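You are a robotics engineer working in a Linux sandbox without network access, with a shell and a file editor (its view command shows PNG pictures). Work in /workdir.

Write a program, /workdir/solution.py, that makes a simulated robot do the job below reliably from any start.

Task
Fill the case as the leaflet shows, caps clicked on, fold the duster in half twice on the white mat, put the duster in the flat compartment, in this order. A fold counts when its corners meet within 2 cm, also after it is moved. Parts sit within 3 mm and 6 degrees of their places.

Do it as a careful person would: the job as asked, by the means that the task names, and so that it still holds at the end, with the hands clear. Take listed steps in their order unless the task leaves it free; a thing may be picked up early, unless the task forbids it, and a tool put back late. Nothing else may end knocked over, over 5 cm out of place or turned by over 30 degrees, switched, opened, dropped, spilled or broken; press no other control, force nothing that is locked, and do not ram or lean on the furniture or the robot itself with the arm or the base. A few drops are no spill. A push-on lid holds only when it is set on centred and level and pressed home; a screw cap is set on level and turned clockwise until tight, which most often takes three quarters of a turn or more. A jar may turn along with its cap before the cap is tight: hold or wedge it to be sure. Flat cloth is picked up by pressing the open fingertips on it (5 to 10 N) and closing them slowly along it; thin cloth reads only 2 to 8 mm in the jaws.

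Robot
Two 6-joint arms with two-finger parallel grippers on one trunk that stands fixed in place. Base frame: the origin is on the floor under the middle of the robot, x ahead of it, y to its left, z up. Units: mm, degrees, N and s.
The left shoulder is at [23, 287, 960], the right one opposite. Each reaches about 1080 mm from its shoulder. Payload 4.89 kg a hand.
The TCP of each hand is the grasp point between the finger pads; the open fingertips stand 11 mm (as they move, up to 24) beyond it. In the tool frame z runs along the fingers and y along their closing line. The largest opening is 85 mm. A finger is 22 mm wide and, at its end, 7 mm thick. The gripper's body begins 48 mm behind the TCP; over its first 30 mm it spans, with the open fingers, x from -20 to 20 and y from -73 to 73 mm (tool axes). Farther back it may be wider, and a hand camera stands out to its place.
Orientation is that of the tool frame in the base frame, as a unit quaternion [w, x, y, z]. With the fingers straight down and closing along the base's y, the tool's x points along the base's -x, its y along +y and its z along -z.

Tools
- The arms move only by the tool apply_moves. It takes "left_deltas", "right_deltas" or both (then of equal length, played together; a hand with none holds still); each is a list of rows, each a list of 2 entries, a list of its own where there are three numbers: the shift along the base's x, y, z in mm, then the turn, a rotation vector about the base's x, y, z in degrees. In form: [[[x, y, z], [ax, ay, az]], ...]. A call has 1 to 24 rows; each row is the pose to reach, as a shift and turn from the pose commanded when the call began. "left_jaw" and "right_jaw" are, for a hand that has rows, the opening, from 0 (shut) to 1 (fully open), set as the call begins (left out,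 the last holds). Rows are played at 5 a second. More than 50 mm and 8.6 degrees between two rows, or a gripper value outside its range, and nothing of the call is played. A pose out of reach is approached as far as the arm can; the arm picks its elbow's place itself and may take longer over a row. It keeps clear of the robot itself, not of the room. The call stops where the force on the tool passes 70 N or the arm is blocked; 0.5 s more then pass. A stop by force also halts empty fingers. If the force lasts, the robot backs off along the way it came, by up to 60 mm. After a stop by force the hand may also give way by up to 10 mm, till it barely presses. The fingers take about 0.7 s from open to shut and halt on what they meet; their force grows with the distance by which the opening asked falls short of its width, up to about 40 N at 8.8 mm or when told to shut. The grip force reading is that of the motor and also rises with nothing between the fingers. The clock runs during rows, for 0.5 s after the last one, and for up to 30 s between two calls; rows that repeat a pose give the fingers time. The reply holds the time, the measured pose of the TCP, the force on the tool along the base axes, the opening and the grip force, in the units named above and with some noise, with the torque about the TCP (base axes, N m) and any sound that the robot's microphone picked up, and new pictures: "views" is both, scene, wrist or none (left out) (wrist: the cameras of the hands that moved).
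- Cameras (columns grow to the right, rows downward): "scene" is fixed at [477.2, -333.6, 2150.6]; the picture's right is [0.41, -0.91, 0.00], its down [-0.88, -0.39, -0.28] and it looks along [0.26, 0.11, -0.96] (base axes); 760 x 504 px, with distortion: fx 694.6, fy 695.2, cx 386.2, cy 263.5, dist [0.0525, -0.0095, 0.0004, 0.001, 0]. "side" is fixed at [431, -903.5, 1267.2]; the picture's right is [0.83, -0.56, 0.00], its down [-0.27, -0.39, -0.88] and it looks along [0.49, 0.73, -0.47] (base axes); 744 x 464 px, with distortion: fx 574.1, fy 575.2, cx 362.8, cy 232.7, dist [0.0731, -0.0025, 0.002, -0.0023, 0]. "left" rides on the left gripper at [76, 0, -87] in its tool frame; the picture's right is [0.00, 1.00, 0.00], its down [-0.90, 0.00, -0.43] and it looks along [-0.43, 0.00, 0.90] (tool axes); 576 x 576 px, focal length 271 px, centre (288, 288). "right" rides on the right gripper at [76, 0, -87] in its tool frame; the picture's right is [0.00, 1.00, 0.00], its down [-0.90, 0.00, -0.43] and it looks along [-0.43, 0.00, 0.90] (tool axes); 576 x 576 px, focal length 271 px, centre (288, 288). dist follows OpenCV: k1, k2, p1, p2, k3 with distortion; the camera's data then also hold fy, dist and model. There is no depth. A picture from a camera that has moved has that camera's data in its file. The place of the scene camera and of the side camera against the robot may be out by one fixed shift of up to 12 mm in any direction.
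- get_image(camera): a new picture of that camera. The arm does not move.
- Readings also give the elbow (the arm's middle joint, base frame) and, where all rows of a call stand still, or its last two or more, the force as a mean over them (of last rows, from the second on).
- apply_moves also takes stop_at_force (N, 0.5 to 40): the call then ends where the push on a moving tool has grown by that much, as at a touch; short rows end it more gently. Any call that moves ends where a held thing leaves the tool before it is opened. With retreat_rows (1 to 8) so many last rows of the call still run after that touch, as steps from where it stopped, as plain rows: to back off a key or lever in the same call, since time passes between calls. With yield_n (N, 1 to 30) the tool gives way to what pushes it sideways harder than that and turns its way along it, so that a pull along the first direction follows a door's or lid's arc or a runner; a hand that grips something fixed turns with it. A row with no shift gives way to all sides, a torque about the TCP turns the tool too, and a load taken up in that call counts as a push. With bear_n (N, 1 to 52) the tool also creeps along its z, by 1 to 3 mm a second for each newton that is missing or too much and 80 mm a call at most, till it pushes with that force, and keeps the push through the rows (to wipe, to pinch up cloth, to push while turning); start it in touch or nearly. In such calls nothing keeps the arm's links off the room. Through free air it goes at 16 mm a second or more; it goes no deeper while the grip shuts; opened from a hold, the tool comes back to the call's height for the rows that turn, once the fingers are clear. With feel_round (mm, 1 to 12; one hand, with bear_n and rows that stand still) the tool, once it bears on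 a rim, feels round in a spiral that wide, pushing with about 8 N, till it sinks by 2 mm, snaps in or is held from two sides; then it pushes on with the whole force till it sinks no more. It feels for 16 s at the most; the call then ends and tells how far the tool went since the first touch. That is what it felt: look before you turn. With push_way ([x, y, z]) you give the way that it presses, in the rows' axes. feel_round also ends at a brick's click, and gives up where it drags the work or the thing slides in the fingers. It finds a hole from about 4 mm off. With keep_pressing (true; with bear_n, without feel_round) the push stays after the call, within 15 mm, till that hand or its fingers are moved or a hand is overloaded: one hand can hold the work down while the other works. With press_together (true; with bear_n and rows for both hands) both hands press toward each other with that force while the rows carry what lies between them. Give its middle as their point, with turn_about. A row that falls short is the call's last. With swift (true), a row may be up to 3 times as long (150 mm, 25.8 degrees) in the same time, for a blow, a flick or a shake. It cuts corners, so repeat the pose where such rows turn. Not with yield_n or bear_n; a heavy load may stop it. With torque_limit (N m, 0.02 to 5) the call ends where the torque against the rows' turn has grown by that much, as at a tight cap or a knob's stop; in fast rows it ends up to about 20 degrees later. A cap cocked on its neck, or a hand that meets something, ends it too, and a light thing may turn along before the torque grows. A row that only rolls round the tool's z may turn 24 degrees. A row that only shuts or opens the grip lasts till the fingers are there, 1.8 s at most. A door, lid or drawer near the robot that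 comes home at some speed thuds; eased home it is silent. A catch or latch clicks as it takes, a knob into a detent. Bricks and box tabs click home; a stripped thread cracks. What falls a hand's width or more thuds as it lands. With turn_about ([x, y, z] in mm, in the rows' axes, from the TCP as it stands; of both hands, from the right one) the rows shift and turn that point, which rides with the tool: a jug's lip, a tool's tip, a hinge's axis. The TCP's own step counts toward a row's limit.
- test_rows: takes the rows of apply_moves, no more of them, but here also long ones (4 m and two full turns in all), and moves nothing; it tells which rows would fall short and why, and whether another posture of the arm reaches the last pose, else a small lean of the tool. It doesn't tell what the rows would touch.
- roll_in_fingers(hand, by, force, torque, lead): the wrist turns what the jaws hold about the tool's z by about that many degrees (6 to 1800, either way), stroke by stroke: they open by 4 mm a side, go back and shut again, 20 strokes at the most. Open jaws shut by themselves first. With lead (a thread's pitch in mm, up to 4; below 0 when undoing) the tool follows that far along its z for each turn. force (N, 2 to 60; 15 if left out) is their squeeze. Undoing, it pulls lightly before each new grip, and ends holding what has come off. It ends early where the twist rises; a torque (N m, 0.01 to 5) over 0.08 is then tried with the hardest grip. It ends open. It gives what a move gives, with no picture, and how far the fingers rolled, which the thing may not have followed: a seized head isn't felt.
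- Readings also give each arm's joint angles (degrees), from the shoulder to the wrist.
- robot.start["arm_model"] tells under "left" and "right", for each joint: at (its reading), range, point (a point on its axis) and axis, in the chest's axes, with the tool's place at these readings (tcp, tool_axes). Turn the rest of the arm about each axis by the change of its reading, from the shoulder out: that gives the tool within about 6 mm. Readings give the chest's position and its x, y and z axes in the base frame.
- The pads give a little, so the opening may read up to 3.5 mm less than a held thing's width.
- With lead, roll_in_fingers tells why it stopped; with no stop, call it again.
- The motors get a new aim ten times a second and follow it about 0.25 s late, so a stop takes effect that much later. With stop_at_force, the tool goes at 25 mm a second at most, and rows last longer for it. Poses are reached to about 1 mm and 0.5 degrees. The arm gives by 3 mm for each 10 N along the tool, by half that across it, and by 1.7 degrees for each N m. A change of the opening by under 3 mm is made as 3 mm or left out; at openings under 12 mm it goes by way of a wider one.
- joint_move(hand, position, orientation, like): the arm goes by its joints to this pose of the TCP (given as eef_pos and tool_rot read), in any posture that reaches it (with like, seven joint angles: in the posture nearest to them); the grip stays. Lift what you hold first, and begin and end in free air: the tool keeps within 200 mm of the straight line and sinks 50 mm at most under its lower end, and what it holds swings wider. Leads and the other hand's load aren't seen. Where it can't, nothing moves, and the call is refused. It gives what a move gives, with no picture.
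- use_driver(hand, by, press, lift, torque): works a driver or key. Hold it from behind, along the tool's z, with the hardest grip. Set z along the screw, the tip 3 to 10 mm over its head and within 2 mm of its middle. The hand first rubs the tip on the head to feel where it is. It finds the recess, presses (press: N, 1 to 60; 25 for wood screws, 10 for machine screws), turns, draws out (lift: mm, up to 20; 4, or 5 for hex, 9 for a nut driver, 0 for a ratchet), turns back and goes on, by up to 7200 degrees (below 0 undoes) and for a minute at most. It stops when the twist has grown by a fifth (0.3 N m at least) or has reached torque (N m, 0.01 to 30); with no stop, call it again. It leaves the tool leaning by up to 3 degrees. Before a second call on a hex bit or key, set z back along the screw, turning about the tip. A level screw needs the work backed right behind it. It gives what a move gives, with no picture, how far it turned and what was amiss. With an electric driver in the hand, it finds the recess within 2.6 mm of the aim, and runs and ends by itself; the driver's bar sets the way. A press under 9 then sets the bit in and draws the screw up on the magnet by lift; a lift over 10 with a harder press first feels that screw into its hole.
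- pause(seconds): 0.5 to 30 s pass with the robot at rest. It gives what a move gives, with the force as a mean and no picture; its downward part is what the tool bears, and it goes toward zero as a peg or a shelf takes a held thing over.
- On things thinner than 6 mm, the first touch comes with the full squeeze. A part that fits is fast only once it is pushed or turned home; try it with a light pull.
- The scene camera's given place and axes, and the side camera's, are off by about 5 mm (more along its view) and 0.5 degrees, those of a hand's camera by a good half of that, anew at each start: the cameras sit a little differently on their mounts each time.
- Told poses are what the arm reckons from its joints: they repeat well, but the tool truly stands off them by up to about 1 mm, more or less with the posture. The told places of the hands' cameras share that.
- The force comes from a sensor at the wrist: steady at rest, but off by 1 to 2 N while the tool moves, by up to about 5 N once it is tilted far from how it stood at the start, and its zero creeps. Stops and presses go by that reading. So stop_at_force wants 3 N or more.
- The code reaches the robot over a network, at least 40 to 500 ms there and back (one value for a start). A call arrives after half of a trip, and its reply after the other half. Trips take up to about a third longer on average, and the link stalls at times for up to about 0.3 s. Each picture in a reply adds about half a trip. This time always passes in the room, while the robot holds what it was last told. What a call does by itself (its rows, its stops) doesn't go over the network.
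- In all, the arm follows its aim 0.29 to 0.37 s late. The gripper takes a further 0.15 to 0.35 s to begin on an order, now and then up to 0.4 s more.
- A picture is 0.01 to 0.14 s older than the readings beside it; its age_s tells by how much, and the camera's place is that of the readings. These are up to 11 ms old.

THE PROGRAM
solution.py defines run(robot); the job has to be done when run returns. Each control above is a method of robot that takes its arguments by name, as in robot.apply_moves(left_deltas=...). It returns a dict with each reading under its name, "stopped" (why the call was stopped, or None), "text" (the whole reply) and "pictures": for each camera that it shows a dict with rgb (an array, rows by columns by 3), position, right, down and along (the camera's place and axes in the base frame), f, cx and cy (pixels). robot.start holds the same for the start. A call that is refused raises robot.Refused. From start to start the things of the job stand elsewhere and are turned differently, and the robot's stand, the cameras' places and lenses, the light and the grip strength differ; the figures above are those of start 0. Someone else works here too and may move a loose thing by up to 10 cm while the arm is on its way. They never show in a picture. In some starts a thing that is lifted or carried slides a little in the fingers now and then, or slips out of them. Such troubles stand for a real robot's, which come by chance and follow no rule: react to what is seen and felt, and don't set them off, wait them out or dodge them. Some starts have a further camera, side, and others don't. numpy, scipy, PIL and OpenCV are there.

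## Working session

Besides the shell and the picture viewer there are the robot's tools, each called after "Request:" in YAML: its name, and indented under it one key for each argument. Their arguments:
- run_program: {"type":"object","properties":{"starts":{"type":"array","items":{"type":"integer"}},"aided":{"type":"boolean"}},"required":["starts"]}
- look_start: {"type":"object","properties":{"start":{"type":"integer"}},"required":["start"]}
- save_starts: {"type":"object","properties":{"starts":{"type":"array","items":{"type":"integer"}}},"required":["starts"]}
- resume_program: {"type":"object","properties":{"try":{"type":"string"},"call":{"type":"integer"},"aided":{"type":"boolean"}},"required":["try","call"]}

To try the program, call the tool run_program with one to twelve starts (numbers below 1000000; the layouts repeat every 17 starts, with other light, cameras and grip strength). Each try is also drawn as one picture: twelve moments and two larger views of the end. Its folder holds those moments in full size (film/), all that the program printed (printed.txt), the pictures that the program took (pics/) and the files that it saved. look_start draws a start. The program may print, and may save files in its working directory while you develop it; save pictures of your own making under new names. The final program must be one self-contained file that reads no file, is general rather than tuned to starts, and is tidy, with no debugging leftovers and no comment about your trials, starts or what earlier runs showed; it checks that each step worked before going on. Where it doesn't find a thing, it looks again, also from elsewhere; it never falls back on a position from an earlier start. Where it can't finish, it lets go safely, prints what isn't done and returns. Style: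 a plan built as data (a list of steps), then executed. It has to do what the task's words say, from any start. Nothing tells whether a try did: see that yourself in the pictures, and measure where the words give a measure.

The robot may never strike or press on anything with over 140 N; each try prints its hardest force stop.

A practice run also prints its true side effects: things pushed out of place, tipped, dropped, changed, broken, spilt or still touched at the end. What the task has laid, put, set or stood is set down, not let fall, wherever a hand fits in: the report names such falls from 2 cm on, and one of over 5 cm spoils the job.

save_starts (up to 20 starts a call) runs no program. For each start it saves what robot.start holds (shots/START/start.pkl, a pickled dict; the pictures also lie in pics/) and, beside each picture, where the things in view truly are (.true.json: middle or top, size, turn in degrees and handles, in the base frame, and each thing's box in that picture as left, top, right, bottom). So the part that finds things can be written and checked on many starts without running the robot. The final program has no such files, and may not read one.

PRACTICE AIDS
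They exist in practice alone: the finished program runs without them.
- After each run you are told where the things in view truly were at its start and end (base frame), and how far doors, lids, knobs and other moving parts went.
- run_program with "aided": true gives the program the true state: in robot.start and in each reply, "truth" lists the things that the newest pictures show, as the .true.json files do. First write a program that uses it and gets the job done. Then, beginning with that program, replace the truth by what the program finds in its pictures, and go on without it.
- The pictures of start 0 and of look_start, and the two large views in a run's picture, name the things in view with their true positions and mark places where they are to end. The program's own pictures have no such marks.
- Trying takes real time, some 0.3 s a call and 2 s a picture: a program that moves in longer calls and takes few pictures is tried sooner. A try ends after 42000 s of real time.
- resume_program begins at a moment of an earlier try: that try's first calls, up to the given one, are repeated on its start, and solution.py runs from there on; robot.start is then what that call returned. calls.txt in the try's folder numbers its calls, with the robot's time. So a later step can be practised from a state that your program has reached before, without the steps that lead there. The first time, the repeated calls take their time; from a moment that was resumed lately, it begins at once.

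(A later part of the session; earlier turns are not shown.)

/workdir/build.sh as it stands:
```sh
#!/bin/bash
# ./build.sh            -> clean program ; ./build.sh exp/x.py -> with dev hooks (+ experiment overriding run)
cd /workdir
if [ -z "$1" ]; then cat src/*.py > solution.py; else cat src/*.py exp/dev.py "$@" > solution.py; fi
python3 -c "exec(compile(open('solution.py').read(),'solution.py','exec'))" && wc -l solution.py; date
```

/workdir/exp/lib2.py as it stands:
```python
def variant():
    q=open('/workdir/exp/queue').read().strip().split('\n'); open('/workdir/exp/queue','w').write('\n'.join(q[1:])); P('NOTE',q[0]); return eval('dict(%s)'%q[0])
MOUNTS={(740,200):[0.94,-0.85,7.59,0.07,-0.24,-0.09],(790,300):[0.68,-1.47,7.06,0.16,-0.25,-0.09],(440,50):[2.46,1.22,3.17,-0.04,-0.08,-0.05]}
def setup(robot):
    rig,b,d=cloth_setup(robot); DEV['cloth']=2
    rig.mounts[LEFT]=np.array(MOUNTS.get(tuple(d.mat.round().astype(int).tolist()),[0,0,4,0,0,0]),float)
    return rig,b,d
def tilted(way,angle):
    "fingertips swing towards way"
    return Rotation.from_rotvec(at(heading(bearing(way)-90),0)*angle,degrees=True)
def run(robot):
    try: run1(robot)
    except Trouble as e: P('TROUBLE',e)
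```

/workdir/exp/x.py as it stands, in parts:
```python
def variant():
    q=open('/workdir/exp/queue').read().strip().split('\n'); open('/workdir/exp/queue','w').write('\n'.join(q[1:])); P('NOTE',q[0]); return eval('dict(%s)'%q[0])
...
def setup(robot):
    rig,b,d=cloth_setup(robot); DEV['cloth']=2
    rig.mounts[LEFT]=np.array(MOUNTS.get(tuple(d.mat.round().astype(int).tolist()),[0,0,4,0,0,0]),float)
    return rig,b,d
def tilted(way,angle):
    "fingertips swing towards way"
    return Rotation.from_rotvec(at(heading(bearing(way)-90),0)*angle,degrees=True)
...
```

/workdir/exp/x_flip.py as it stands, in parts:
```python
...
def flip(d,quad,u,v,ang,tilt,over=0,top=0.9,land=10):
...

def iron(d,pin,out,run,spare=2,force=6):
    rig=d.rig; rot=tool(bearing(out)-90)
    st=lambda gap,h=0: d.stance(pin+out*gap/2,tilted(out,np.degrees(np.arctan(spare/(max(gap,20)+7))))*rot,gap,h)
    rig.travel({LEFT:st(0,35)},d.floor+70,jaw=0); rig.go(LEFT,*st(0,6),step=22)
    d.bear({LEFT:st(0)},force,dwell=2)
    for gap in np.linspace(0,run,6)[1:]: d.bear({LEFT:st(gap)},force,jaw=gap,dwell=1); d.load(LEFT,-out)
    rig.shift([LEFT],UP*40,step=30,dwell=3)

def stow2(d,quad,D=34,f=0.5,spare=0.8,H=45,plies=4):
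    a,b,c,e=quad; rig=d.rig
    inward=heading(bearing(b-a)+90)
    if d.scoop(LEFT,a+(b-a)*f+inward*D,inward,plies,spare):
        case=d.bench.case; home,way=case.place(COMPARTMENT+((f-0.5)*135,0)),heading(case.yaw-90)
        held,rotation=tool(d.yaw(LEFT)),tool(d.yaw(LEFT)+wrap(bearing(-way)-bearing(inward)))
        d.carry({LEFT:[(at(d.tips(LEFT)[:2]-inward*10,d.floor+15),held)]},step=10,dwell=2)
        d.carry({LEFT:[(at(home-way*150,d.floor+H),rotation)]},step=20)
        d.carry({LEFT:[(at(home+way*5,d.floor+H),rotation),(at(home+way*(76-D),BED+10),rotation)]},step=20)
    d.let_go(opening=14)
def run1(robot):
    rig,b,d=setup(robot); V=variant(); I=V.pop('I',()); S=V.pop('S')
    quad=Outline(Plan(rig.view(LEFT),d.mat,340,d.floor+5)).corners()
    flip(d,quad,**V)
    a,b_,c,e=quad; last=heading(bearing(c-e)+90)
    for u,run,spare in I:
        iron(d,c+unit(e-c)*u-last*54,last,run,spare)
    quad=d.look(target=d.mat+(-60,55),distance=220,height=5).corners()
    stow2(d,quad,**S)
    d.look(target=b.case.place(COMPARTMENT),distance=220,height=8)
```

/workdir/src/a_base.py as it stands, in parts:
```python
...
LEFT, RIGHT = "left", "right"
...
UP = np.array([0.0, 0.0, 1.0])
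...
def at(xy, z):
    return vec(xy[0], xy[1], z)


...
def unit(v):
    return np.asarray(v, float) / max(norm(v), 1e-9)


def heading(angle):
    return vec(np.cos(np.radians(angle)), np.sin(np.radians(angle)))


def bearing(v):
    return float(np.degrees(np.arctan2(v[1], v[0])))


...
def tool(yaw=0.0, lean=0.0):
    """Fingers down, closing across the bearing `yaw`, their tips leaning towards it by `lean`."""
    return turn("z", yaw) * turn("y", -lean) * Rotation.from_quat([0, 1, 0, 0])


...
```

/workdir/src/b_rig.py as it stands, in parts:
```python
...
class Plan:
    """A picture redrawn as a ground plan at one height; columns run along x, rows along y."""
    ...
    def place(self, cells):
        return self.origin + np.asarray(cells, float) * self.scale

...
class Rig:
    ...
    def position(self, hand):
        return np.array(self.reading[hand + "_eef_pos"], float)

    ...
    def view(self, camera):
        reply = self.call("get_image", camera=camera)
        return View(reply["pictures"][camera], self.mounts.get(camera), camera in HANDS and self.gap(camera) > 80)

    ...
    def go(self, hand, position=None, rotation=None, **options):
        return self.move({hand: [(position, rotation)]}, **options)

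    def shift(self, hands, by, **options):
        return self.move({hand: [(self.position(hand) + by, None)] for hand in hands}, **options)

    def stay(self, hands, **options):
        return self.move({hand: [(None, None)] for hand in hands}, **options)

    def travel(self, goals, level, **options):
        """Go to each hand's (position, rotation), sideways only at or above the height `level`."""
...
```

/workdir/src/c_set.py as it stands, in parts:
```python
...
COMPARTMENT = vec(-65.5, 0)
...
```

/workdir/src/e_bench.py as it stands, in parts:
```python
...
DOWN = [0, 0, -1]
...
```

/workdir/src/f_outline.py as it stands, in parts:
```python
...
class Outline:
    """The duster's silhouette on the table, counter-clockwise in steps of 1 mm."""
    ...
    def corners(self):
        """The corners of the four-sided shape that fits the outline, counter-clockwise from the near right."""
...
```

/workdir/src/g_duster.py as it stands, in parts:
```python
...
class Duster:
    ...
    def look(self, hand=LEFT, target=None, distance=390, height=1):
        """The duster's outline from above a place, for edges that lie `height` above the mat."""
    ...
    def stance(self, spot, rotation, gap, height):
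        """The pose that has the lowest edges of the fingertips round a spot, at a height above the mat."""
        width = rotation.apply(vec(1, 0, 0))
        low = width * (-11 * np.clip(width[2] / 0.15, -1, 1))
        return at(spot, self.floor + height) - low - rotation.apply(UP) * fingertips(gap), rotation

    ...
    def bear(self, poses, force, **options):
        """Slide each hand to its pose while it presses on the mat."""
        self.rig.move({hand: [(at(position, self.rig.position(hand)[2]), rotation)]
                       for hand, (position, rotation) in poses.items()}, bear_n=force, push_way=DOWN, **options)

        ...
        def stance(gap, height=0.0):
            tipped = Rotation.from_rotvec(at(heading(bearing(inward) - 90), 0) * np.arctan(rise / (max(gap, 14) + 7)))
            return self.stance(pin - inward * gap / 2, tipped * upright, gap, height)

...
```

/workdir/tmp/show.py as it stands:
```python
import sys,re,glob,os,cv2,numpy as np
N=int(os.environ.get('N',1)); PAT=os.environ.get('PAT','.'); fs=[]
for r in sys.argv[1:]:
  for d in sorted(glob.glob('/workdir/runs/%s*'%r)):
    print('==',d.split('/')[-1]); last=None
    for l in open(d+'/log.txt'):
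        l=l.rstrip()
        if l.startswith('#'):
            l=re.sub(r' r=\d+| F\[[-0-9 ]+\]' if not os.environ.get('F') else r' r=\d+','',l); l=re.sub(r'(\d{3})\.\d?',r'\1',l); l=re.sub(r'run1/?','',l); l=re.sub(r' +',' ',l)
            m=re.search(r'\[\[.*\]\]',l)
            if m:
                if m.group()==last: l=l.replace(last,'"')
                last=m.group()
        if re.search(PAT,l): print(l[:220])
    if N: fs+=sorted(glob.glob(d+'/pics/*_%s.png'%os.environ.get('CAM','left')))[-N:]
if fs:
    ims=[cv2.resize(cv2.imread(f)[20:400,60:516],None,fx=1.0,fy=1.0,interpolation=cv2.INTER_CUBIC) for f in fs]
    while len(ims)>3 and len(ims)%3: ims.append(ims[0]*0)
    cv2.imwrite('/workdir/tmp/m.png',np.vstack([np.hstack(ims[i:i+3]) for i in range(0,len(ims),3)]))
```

```bash
cd /workdir; N=2 PAT='carry|release.*\[\[|iron.*\[\[|QUAD|>>|NOTE|g[0-7]\.[1-9]|let_go' python3 tmp/show.py 041 042 | grep -v "^#1 \|257, 260" | cut -c1-170; grep load runs/041*/log.txt | tr '\n' ' '
```

```text
== 041_start9
NOTE u=50,v=36,ang=0,tilt=0,top=0.9,over=0,I=[(40,70,2.5)],S=dict(D=20,spare=0.3)
#9 t=380 scoop/bear l[707 90.6 768] g5.9/20 [[744,71,748],[739,77,755],[749,325,750],[755,322,743]] 0.46 z767
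  >> scoop (True, 'left', 5.9, 'yaw -1 in 89', 'lean 3')
#10 t=382 flip l[707 90.6 768] g5.9/20 " 0.46 z767
#11 t=385 flip/carry l[709 291 770] g2.2/36 [[751,281,757],[741,285,760],[748,325,750],[755,323,743]] 0.25 z771
#12 t=387 flip/release l[708 300 770] g20.4/0 [[758,299,763],[744,303,763],[750,326,746],[757,326,743]] 0.25 z774
#13 t=389 flip/release l[709 310 815] g20.4/0 [[756,328,764],[744,307,764],[751,326,745],[757,326,743]] 0.25 z771
#17 t=395 iron/bear l[721 269 769 ] g0.0/26 [[756,329,764],[744,307,764],[750,326,745],[757,326,742]] 0.25 z772
#18 t=397 iron/bear l[721 275 769] g14.1/0 [[756,329,764],[743,311,762],[750,326,745],[757,326,742]] 0.25 z772
#19 t=399 iron/bear l[720 284 769] g28.1/0 [[753,329,763],[741,320,757],[751,326,745],[758,327,742]] 0.25 z791
#20 t=402 iron/bear l[719 290 768] g42.5/0 [[753,335,759],[745,321,749],[751,326,744],[759,327,743]] 0.26 z789
#21 t=404 iron/bear l[720 298 766] g56.2/0 [[755,339,752],[748,324,747],[751,326,743],[760,327,743]] 0.27 z786
#22 t=406 iron/bear l[719 305 764 ] g70.3/0 [[755,339,752],[750,323,749],[751,326,743],[759,327,743]] 0.27 z783
#23 t=408 iron l[719 305 803] g70.3/0 [[754,337,757],[750,323,749],[751,326,744],[759,327,743]] 0.26 z784
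  QUAD sides [135, 144, 131, 133] gaps [2, 1, 2, 9] TRUE d [6, 8, 12, 17, 17, 18] [[1,-5,15],[-3,-19,7],[-2,-16,2],[6,-15,1]]
  >> scoop (True, 'left', 10.4, 'yaw 0 in 90', 'lean 6')
#34 t=428 stow2/carry l[695 210 775] g9.2/29 [[754,333,759],[752,319,749],[751,326,744],[760,327,743]] 0.25 z766
#35 t=431 stow2/carry l[712 43.5 810] g9.2/29 [[768,155,759],[766,141,749],[766,157,744],[772,158,743]] 0.23 z799
#36 t=435 stow2/carry l[ 712 -163 778] g9.2/29 [[771,-44,763],[770,-57,752],[768,-38,746],[773,-37,746]] 0.25 z768
#37 t=436 stow2/let_go l[ 712 -163 778] g14.1/0 [[771,-43,763],[770,-57,752],[768,-38,747],[773,-37,746]] 0.26 z767
#38 t=438 stow2/let_go l[ 712 -163 839] g14.1/0 " 0.26 z764
  QUAD sides [133, 135, 135, 134] gaps [2, 1, 2, 2] TRUE d [5, 17, 18, 18, 20, 21] [[-2,-7,21],[-3,-21,10],[-5,-2,5],[0,-1,4]]
== 042_start9
NOTE u=56,v=30,ang=0,tilt=0,top=0.85,over=-3,I=[(55,70,1.5),(16,70,1.5)],S=dict(D=16,spare=0.3)
#9 t=380 scoop/bear l[701 84.9 768] g2.2/13 [[743,80,755],[728,85,760],[749,325,750],[755,322,744]] 0.45 z767
  >> scoop (True, 'left', 2.2, 'yaw -1 in 89', 'lean 3')
#10 t=381 flip l[701 84.9 768] g2.2/13 " 0.45 z767
#11 t=385 flip/carry l[704 293 771] g2.2/13 [[746,295,762],[734,305,757],[750,327,744],[756,326,743]] 0.25 z793
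#12 t=386 flip/release l[703 303 770] g20.4/0 [[739,317,763],[728,306,761],[750,327,744],[756,326,743]] 0.26 z797
#13 t=388 flip/release l[703 313 815] g20.4/0 [[740,320,764],[740,312,751],[750,327,744],[755,327,743]] 0.26 z764
#18 t=397 iron/bear l[706 276 769] g14.1/0 [[740,322,763],[744,312,753],[750,327,744],[755,327,743]] 0.26 z763
#19 t=399 iron/bear l[705 284 769 ] g28.5/0 [[740,323,763],[744,312,754],[750,327,744],[755,327,743]] 0.26 z763
#20 t=401 iron/bear l[705 290 767] g42.5/0 [[739,325,761],[742,318,757],[750,327,744],[756,327,743]] 0.26 z761
#21 t=403 iron/bear l[705 298 765] g56.2/0 [[742,330,757],[741,326,755],[751,327,744],[756,327,743]] 0.26 z758
#22 t=405 iron/bear l[705 305 762] g70.3/0 [[742,326,761],[745,319,754],[751,327,744],[756,327,743]] 0.26 z761
#23 t=407 iron l[705 305 802] g70.3/0 [[742,326,761],[745,318,754],[751,327,744],[756,327,743]] 0.26 z761
#26 t=412 iron/bear l[746 271 769] g0.0/29 [[743,326,761],[745,318,754],[751,327,744],[756,327,743]] 0.26 z761
#27 t=413 iron/bear l[745 278 770] g14.1/0 [[743,328,759],[745,319,753],[751,327,743],[756,328,743]] 0.26 z760
#28 t=415 iron/bear l[744 285 770 ] g28.1/0 [[745,332,751],[743,324,748],[751,327,743],[757,328,743]] 0.26 z756
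#29 t=418 iron/bear l[744 291 768] g42.2/0 [[746,332,745],[745,334,745],[751,327,742],[757,328,743]] 0.26 z755
#30 t=420 iron/bear l[744 300 766] g55.9/0 [[747,332,745],[746,334,745],[751,327,743],[757,328,743]] 0.27 z755
#31 t=421 iron/bear l[744 306 764] g70.3/0 [[745,330,755],[747,328,755],[751,327,743],[757,328,743]] 0.26 z756
  QUAD sides [135, 134, 134, 128] gaps [2, 2, 4, 3] TRUE d [3, 6, 13, 14, 16, 17] [[-6,-2,13],[-4,-4,13],[0,-5,1],[6,-4,1]]
#42 t=442 scoop/bear l[692 208 768] g1.5/13 [[744,330,759],[757,310,750],[751,327,743],[757,330,743]] 0.24 z768
  >> scoop (True, 'left', 1.5, 'yaw 3 in 93', 'lean 6')
#43 t=444 stow2/carry l[692 202 776 ] g1.5/13 [[744,329,760],[761,305,749],[751,327,743],[757,330,743]] 0.24 z766
#44 t=447 stow2/carry l[712 43. 811] g1.5/12 [[786,160,759],[796,123,743],[792,157,743],[796,161,743]] 0.24 z795
#45 t=450 stow2/carry l[ 712 -166 778] g1.5/13 [[791,-46,768],[804,-85,763],[804,-46,747],[804,-43,756]] 0.25 z771
#46 t=452 stow2/let_go l[ 712 -166 778] g13.7/0 [[793,-45,765],[804,-85,763],[804,-46,746],[804,-43,746]] 0.25 z766
#47 t=454 stow2/let_go l[ 712 -167 838] g13.7/0 " 0.26 z765
  QUAD sides [123, 154, 143, 122] gaps [1, 11, 15, 2] TRUE d [3, 22, 22, 42, 43, 45] [[-22,-1,23],[-11,-41,21],[-11,-2,4],[-11,1,4]]
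  load [-22.4   0.3]   load [-182.6   16.2]   load [-19.7   7.5]   load [-29.6   5.5]   load [-78.7   3.2]   load [-73.    1.9]   load [-25.1   0.2]   load [24.8  0. ]   load [126.5  15.7] 
```

View /workdir/tmp/m.png

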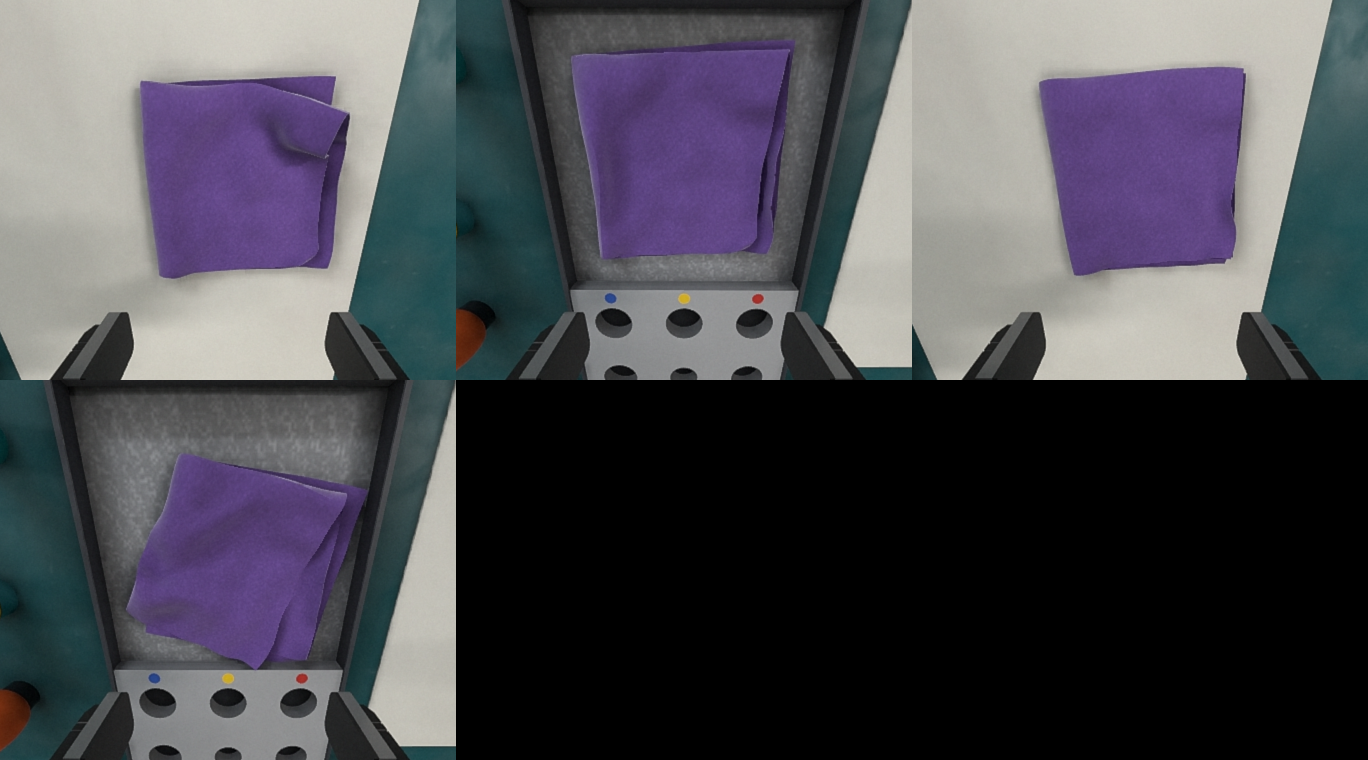

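```bash
cd /workdir
for r in 039 041 042; do grep -A40 "QUAD sides \[1[23][0-9], 1[34]" runs/${r}_start9/log.txt | grep -m 22 "scoop\|load\|QUAD" | sed 's/ r=[0-9]*//' | cut -c1-170 | head -19; echo; done; pip list 2>/dev/null | grep -i "mujoco\|torch\|jax\|taichi\|warp\|sklearn\|scikit" 
```

```text
  QUAD sides [139, 146, 129, 148] gaps [3, 2, 11, 5] TRUE d [9, 16, 23, 28, 31, 32] [[5,-8,3],[-10,-4,1],[-2,-35,1],[6,-31,1]]
#35 t=429 stow2/scoop  l[695.9 208.1 804.1] F[0 0 0] g44.0/0 [[758,354,745],[743,358,743],[751,327,743],[759,331,743]] 0.28 z761 
#36 t=431 stow2/scoop  l[695.9 207.8 770.9] F[0 0 0] g44.4/0 [[758,354,745],[743,358,743],[751,327,743],[759,331,743]] 0.28 z761 
  load [11.4  0. ]
#37 t=433 scoop/bear  l[695.2 206.6 765.5] F[-3  0 15] g45.5/4 [[758,354,745],[744,357,743],[751,327,743],[758,331,743]] 0.27 z769 
  load [172.3  15.2]
#38 t=434 scoop/bear  l[695.2 207.4 765.8] F[-5 -2 11] g44.8/1 [[758,354,745],[744,357,743],[751,327,743],[759,331,743]] 0.27 z769 
  load [86.6 10.9]
#39 t=436 scoop/bear  l[695.8 211.8 766.6] F[-3 -3 10] g35.9/2 [[758,354,745],[744,357,743],[751,327,743],[759,331,743]] 0.27 z768 
#40 t=438 scoop/bear  l[695.4 215.7 767.5] F[-3 -3 11] g28.9/2 [[758,354,745],[744,357,743],[751,327,743],[759,331,743]] 0.27 z767 
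#41 t=439 scoop/bear  l[695.3 218.9 768.1] F[-1 -2 10] g20.0/0 [[758,354,745],[744,357,743],[751,327,743],[759,331,743]] 0.27 z768 
#42 t=441 scoop/bear  l[694.7 222.1 768.1] F[ 1 -3 10] g12.6/2 [[758,354,745],[744,356,743],[751,327,743],[759,331,743]] 0.27 z772 
#43 t=443 scoop/bear  l[694.4 228.3 768.6] F[ 2 -7 11] g5.9/17 [[758,354,745],[744,354,744],[751,327,743],[759,331,743]] 0.25 z774 
  >> scoop (True, 'left', 5.9, 'yaw 5 in 95', 'lean 5')
  QUAD sides [132, 150, 135, 138] gaps [3, 3, 3, 2] TRUE d [4, 14, 30, 31, 31, 32] [[-3,-2,11],[-15,-9,7],[3,-33,4],[6,-31,4]]

  QUAD sides [135, 144, 131, 133] gaps [2, 1, 2, 9] TRUE d [6, 8, 12, 17, 17, 18] [[1,-5,15],[-3,-19,7],[-2,-16,2],[6,-15,1]]
#26 t=413 stow2/scoop  l[695.9 194.8 804. ] F[0 0 0] g44.0/0 [[754,337,757],[750,323,749],[751,326,744],[759,327,743]] 0.26 z784 
#27 t=415 stow2/scoop  l[695.7 195.8 770.7] F[0 0 0] g44.0/0 [[754,337,757],[750,323,749],[751,326,744],[759,327,743]] 0.26 z783 
  load [24.8  0. ]
#28 t=416 scoop/bear  l[696.5 194.  765.6] F[-6  2 16] g45.1/4 [[754,337,757],[750,323,749],[751,326,744],[759,327,743]] 0.26 z784 
  load [126.5  15.7]
#29 t=419 scoop/bear  l[696.9 197.4 766.9] F[-3 -5 10] g37.4/4 [[754,337,757],[750,323,749],[751,326,744],[759,327,743]] 0.26 z784 
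#30 t=421 scoop/bear  l[696.5 200.8 767.5] F[ 1 -9 11] g29.6/4 [[754,337,757],[750,322,749],[751,326,744],[759,327,743]] 0.26 z784 
#31 t=422 scoop/bear  l[695.8 206.9 767.8] F[ 1 -9 12] g19.6/4 [[754,337,757],[750,322,749],[751,326,744],[759,327,743]] 0.26 z782 
#32 t=424 scoop/bear  l[695.6 210.1 768.2] F[ 0 -5 10] g11.8/9 [[754,337,757],[751,322,749],[751,326,744],[759,327,743]] 0.25 z779 
#33 t=426 scoop/bear  l[696.3 215.9 768.5] F[ 0 -6 11] g10.4/33 [[754,339,756],[752,325,749],[751,326,743],[760,328,743]] 0.25 z762 
  >> scoop (True, 'left', 10.4, 'yaw 0 in 90', 'lean 6')
  QUAD sides [133, 135, 135, 134] gaps [2, 1, 2, 2] TRUE d [5, 17, 18, 18, 20, 21] [[-2,-7,21],[-3,-21,10],[-5,-2,5],[0,-1,4]]

  QUAD sides [135, 134, 134, 128] gaps [2, 2, 4, 3] TRUE d [3, 6, 13, 14, 16, 17] [[-6,-2,13],[-4,-4,13],[0,-5,1],[6,-4,1]]
#35 t=429 stow2/scoop  l[693.6 188.  803.9] F[0 0 0] g44.4/0 [[745,330,755],[747,328,755],[751,327,743],[757,328,743]] 0.26 z756 
#36 t=431 stow2/scoop  l[694.4 188.3 771.4] F[0 0 0] g44.4/0 [[745,330,755],[747,328,755],[751,327,743],[757,328,743]] 0.26 z756 
  load [46.   0.2]
#37 t=432 scoop/bear  l[694.3 187.7 765.7] F[-5  0 15] g45.5/2 [[745,330,755],[747,328,755],[751,327,743],[757,328,743]] 0.26 z756 
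  load [40.2 14.9]
#38 t=434 scoop/bear  l[694.8 190.7 766.8] F[-2 -4 11] g37.7/3 [[745,330,756],[748,327,755],[751,327,743],[757,328,743]] 0.26 z756 
#39 t=435 scoop/bear  l[694.3 195.7 767.7] F[ 0 -5 12] g28.9/3 [[745,329,756],[748,326,755],[751,327,743],[757,328,743]] 0.26 z757 
#40 t=438 scoop/bear  l[693.7 199.9 768.3] F[ 2 -2 11] g20.0/1 [[745,330,756],[748,326,755],[751,327,743],[757,328,743]] 0.26 z757 
#41 t=440 scoop/bear  l[693.  202.1 768.8] F[-1 -4 13] g11.5/1 [[744,329,758],[752,321,753],[751,327,743],[757,328,743]] 0.26 z767 
#42 t=442 scoop/bear  l[692.9 208.2 768.8] F[ 0 -5 10] g1.5/13 [[744,330,759],[757,310,750],[751,327,743],[757,330,743]] 0.24 z768 
  >> scoop (True, 'left', 1.5, 'yaw 3 in 93', 'lean 6')
  QUAD sides [123, 154, 143, 122] gaps [1, 11, 15, 2] TRUE d [3, 22, 22, 42, 43, 45] [[-22,-1,23],[-11,-41,21],[-11,-2,4],[-11,1,4]]
```

```bash
cd /workdir && python3 - <<'E'
s=open('/workdir/exp/x_flip.py').read()
i=s.index('def iron'); j=s.index('def stow2')
s=s[:i]+'''
def iron(d,pin,out,run,spare=2,force=6):
    rig=d.rig; rot=tool(bearing(out)-90)
    st=lambda gap,h=0: d.stance(pin+out*gap/2,tilted(out,np.degrees(np.arctan(spare/(max(gap,20)+7))))*rot,gap,h)
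    rig.travel({LEFT:st(0,35)},d.floor+70,jaw=0); rig.go(LEFT,*st(0,6),step=22)
    d.bear({LEFT:st(0)},force,dwell=2); last=0
    for gap in np.linspace(0,run,5)[1:]:
        p,r=st(gap); rig.go(LEFT,at(p,rig.position(LEFT)[2]+p[2]-st(last)[0][2]),r,bear_n=force,push_way=DOWN,jaw=gap,dwell=1); last=gap
    rig.shift([LEFT],UP*40,step=30,dwell=3)
def stamp(d,spot,yaw,force,dwell):
    rig=d.rig; st=lambda h: d.stance(spot,tool(yaw),0,h)
    rig.travel({LEFT:st(28)},d.floor+50,jaw=0); rig.go(LEFT,*st(3),step=22)
    rig.stay([LEFT],bear_n=force,push_way=DOWN,dwell=dwell)
    rig.shift([LEFT],UP*30,step=30,dwell=3)
'''+s[j:]
s=s[:s.index('def run1')]+'''
def run1(robot):
    rig,b,d=setup(robot); V=variant(); I=V.pop('I',()); S=V.pop('S'); T=V.pop('T',())
    quad=Outline(Plan(rig.view(LEFT),d.mat,340,d.floor+5)).corners()
    a,b_,c,e=quad; last=heading(bearing(c-e)+90)
    if V.pop('pre',0): stamp(d,c+unit(e-c)*16-last*14,0,25,10)
    flip(d,quad,**V)
    for u,run,spare in I:
        iron(d,c+unit(e-c)*u-last*54,last,run,spare)
    for u,v,f,w in T: stamp(d,c+unit(e-c)*u-last*v,0,f,w)
    quad=d.look(target=d.mat+(-60,55),distance=220,height=5).corners()
    stow2(d,quad,**S)
    d.look(target=b.case.place(COMPARTMENT),distance=220,height=8)
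'''
open('/workdir/exp/x_flip.py','w').write(s)
E
cat exp/lib2.py exp/x_flip.py > exp/x.py && ./build.sh exp/x.py && cat > exp/queue <<'E'
pre=1,u=56,v=32,ang=0,tilt=0,top=0.85,over=-3,I=[(45,64,1.5)],T=[(14,18,25,10),(40,18,25,3),(66,18,25,3)],S=dict(D=23,spare=0)
E
```

```text
1631 solution.py
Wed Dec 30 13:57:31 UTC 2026
```

Request:
resume_program:
  try: "031_start9"
  call: 159
  aided: true

```text
start 9: the program ran to its end; ended at 473 s after 57 calls; force stops 0; side effects: none; picture: runs/043_start9/film.png
truly, at the start (base frame, mm): eyepiece case middle [778.0, -107.0, 752.0], turned -90.0 degrees; red eyepiece middle [643.0, -353.0, 771.0], turned -162.0 degrees; yellow eyepiece middle [746.0, -294.0, 771.0], turned 19.0 degrees; blue eyepiece middle [684.0, -515.0, 771.0], turned -82.0 degrees; brass extender tube middle [712.0, -406.0, 779.0], turned 133.0 degrees; lens fluid bottle middle [645.0, -262.0, 780.0], turned 43.0 degrees; orange dust blower middle [842.0, -304.0, 791.0], turned 114.0 degrees; white eye cap middle [853.0, -410.0, 747.0], turned -128.0 degrees; white eye cap middle [747.0, -527.0, 747.0], turned -79.0 degrees; white eye cap middle [827.0, -480.0, 747.0], turned 3.0 degrees; green tube cap middle [572.0, -299.0, 747.0], turned -48.0 degrees; teal bottle cap middle [585.0, -396.0, 747.0], turned -65.0 degrees; duster middle [761.0, 246.0, 763.0], its own corners [[758.0, 330.0, 743.0], [792.0, 251.0, 743.0], [798.0, 130.0, 743.0], [719.0, 229.0, 742.0]], 19% lying open; white mat top [740.0, 200.0, 742.0], turned -90.0 degrees; flat compartment top [712.0, -107.0, 745.0], turned -90.0 degrees
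truly, at the end (base frame, mm): eyepiece case middle [778.0, -107.0, 752.0], turned -90.0 degrees; red eyepiece middle [643.0, -353.0, 771.0], turned -162.0 degrees; yellow eyepiece middle [746.0, -294.0, 771.0], turned 19.0 degrees; blue eyepiece middle [684.0, -515.0, 771.0], turned -82.0 degrees; brass extender tube middle [712.0, -406.0, 779.0], turned 133.0 degrees; lens fluid bottle middle [645.0, -262.0, 780.0], turned 43.0 degrees; orange dust blower middle [842.0, -304.0, 791.0], turned 114.0 degrees; white eye cap middle [853.0, -410.0, 747.0], turned -128.0 degrees; white eye cap middle [747.0, -527.0, 747.0], turned -79.0 degrees; white eye cap middle [827.0, -480.0, 747.0], turned 3.0 degrees; green tube cap middle [572.0, -299.0, 747.0], turned -48.0 degrees; teal bottle cap middle [585.0, -396.0, 747.0], turned -65.0 degrees; duster middle [695.0, -94.0, 751.0], its own corners [[733.0, -22.0, 769.0], [782.0, -141.0, 746.0], [736.0, -11.0, 767.0], [740.0, -10.0, 768.0]], 30% lying open; white mat top [740.0, 200.0, 742.0], turned -90.0 degrees; flat compartment top [712.0, -107.0, 745.0], turned -90.0 degrees; eyepiece leaflet middle [1084.0, -104.0, 873.0], turned -96.0 degrees
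```

```bash
cd /workdir; F=1 N=2 PAT='carry|release.*\[\[|iron.*\[\[|stamp|QUAD|>>|NOTE|g[0-7]\.[1-9]|let_go' python3 tmp/show.py 043 | grep -v "^#1 \|257, 260" | cut -c1-170
```

```text
== 043_start9
NOTE pre=1,u=56,v=32,ang=0,tilt=0,top=0.85,over=-3,I=[(45,64,1.5)],T=[(14,18,25,10),(40,18,25,3),(66,18,25,3)],S=dict(D=23,spare=0)
#2 t=367 stamp l[745 312 794] F[0 0 0] g0.0/19 " 0.49 z758
#3 t=368 stamp l[743 312 769] F[0 0 1] g0.0/19 [[755,55,743],[746,65,748],[752,326,742],[759,324,743]] 0.49 z758
#4 t=371 stamp l[743 312 768] F[-8 0 26] g0.0/19 " 0.49 z758
#5 t=373 stamp l[743 312 786] F[0 0 0] g0.0/18 [[755,55,743],[746,65,748],[752,327,744],[758,325,743]] 0.49 z758
#13 t=390 scoop/bear l[702 87. 768] F[ 0 -6 10] g4.4/8 [[746,68,746],[741,73,753],[752,327,744],[758,325,743]] 0.45 z764
  >> scoop (True, 'left', 4.4, 'yaw -1 in 89', 'lean 3')
#14 t=392 flip l[702 87. 768] F[ 0 -6 10] g4.4/9 " 0.45 z765
#15 t=395 flip/carry l[703 292 770] F[0 0 0] g1.9/36 [[752,271,747],[781,169,751],[752,327,744],[757,326,743]] 0.32 z776
#16 t=397 flip/release l[703 302 770] F[0 0 0] g20.0/0 [[758,299,760],[781,169,751],[752,327,744],[757,326,743]] 0.32 z776
#17 t=399 flip/release l[703 312 815] F[0 0 0] g20.0/0 [[757,298,761],[781,169,750],[752,327,744],[757,326,743]] 0.32 z775
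#21 t=405 iron/bear l[716 269 768] F[-1 0 6] g0.0/28 [[756,298,762],[781,169,750],[752,327,744],[757,326,743]] 0.32 z775
#22 t=407 iron l[716 278 768] F[-1 0 7] g16.3/0 [[756,304,761],[781,169,751],[752,327,744],[757,326,743]] 0.32 z774
#23 t=409 iron l[716 286 768] F[1 0 5] g32.6/0 [[752,316,758],[781,169,751],[752,327,744],[757,326,743]] 0.32 z774
#24 t=411 iron l[716 295 766] F[-1 -1 5] g48.8/2 [[753,316,756],[780,167,749],[752,327,744],[758,327,743]] 0.33 z774
#25 t=413 iron l[714 302 763] F[1 0 2] g64.0/1 [[755,313,757],[780,167,749],[752,327,744],[757,327,743]] 0.33 z774
#27 t=417 stamp l[746 308 793] F[0 0 0] g0.0/26 " 0.33 z774
#28 t=419 stamp l[746 308 769] F[0 0 1] g0.0/26 [[758,316,744],[780,167,749],[752,327,742],[759,327,744]] 0.33 z774
#29 t=422 stamp l[746 308 768] F[-8 1 26] g0.0/26 [[758,316,743],[780,167,749],[752,327,742],[759,327,743]] 0.33 z774
#30 t=424 stamp l[746 308 787] F[ 0 0 -1] g0.0/26 [[756,314,756],[780,167,749],[752,327,744],[758,326,743]] 0.33 z774
#31 t=425 stamp l[720 307 794] F[0 0 0] g0.0/25 " 0.33 z774
#32 t=427 stamp l[720 307 769] F[0 0 0] g0.0/25 [[754,314,757],[780,167,749],[752,327,744],[758,327,743]] 0.33 z774
#33 t=429 stamp l[720 307 768] F[-4 2 23] g0.0/25 [[754,314,757],[780,167,749],[752,327,743],[759,327,743]] 0.33 z774
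#34 t=431 stamp l[720 307 787] F[0 0 0] g0.0/25 [[756,314,756],[780,167,749],[752,327,744],[758,327,743]] 0.33 z774
#35 t=432 stamp l[694 306 794] F[0 0 0] g0.0/26 " 0.33 z774
#36 t=434 stamp l[694 306 769] F[0 0 1] g0.0/25 [[755,314,756],[781,168,749],[752,327,744],[758,327,743]] 0.32 z774
#37 t=435 stamp l[694 306 768] F[-7 0 24] g0.0/26 " 0.32 z774
#38 t=437 stamp l[694 306 787] F[ 0 0 -1] g0.0/26 [[756,314,756],[780,167,749],[752,327,744],[758,327,743]] 0.33 z774
  QUAD sides [163, 205, 125, 136] gaps [2, 14, 0, 3] TRUE d [6, 18, 18, 149, 162, 163] [[10,-12,14],[0,43,7],[6,1,2],[12,1,1]]
  >> scoop (True, 'left', 3.0, 'yaw -23 in 67', 'lean 2')
#51 t=461 stow2/carry l[709 170 775] F[0 0 0] g1.9/4 [[756,312,756],[776,162,743],[754,326,744],[758,325,743]] 0.30 z773
#52 t=463 stow2/carry l[712 42.4 810] F[ 0 0 -1] g1.9/35 [[741,176,756],[780,46,763],[738,190,744],[741,189,743]] 0.28 z810
#53 t=466 stow2/carry l[ 712 -159 779] F[1 1 2] g1.9/35 [[733,-22,769],[780,-142,746],[736,-11,767],[740,-10,768]] 0.29 z778
#54 t=468 stow2/let_go l[ 712 -159 778] F[0 0 0] g14.1/0 [[733,-22,769],[781,-141,746],[736,-11,767],[740,-10,768]] 0.29 z774
#55 t=470 stow2/let_go l[ 712 -159 838] F[ 0 0 -1] g14.1/0 [[733,-22,769],[782,-141,746],[736,-11,767],[740,-10,768]] 0.30 z773
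  QUAD sides [172, 203, 117, 137] gaps [3, 34, 0, 1] TRUE d [4, 12, 14, 131, 139, 139] [[3,-18,27],[-10,57,4],[6,-7,25],[10,-6,26]]
```

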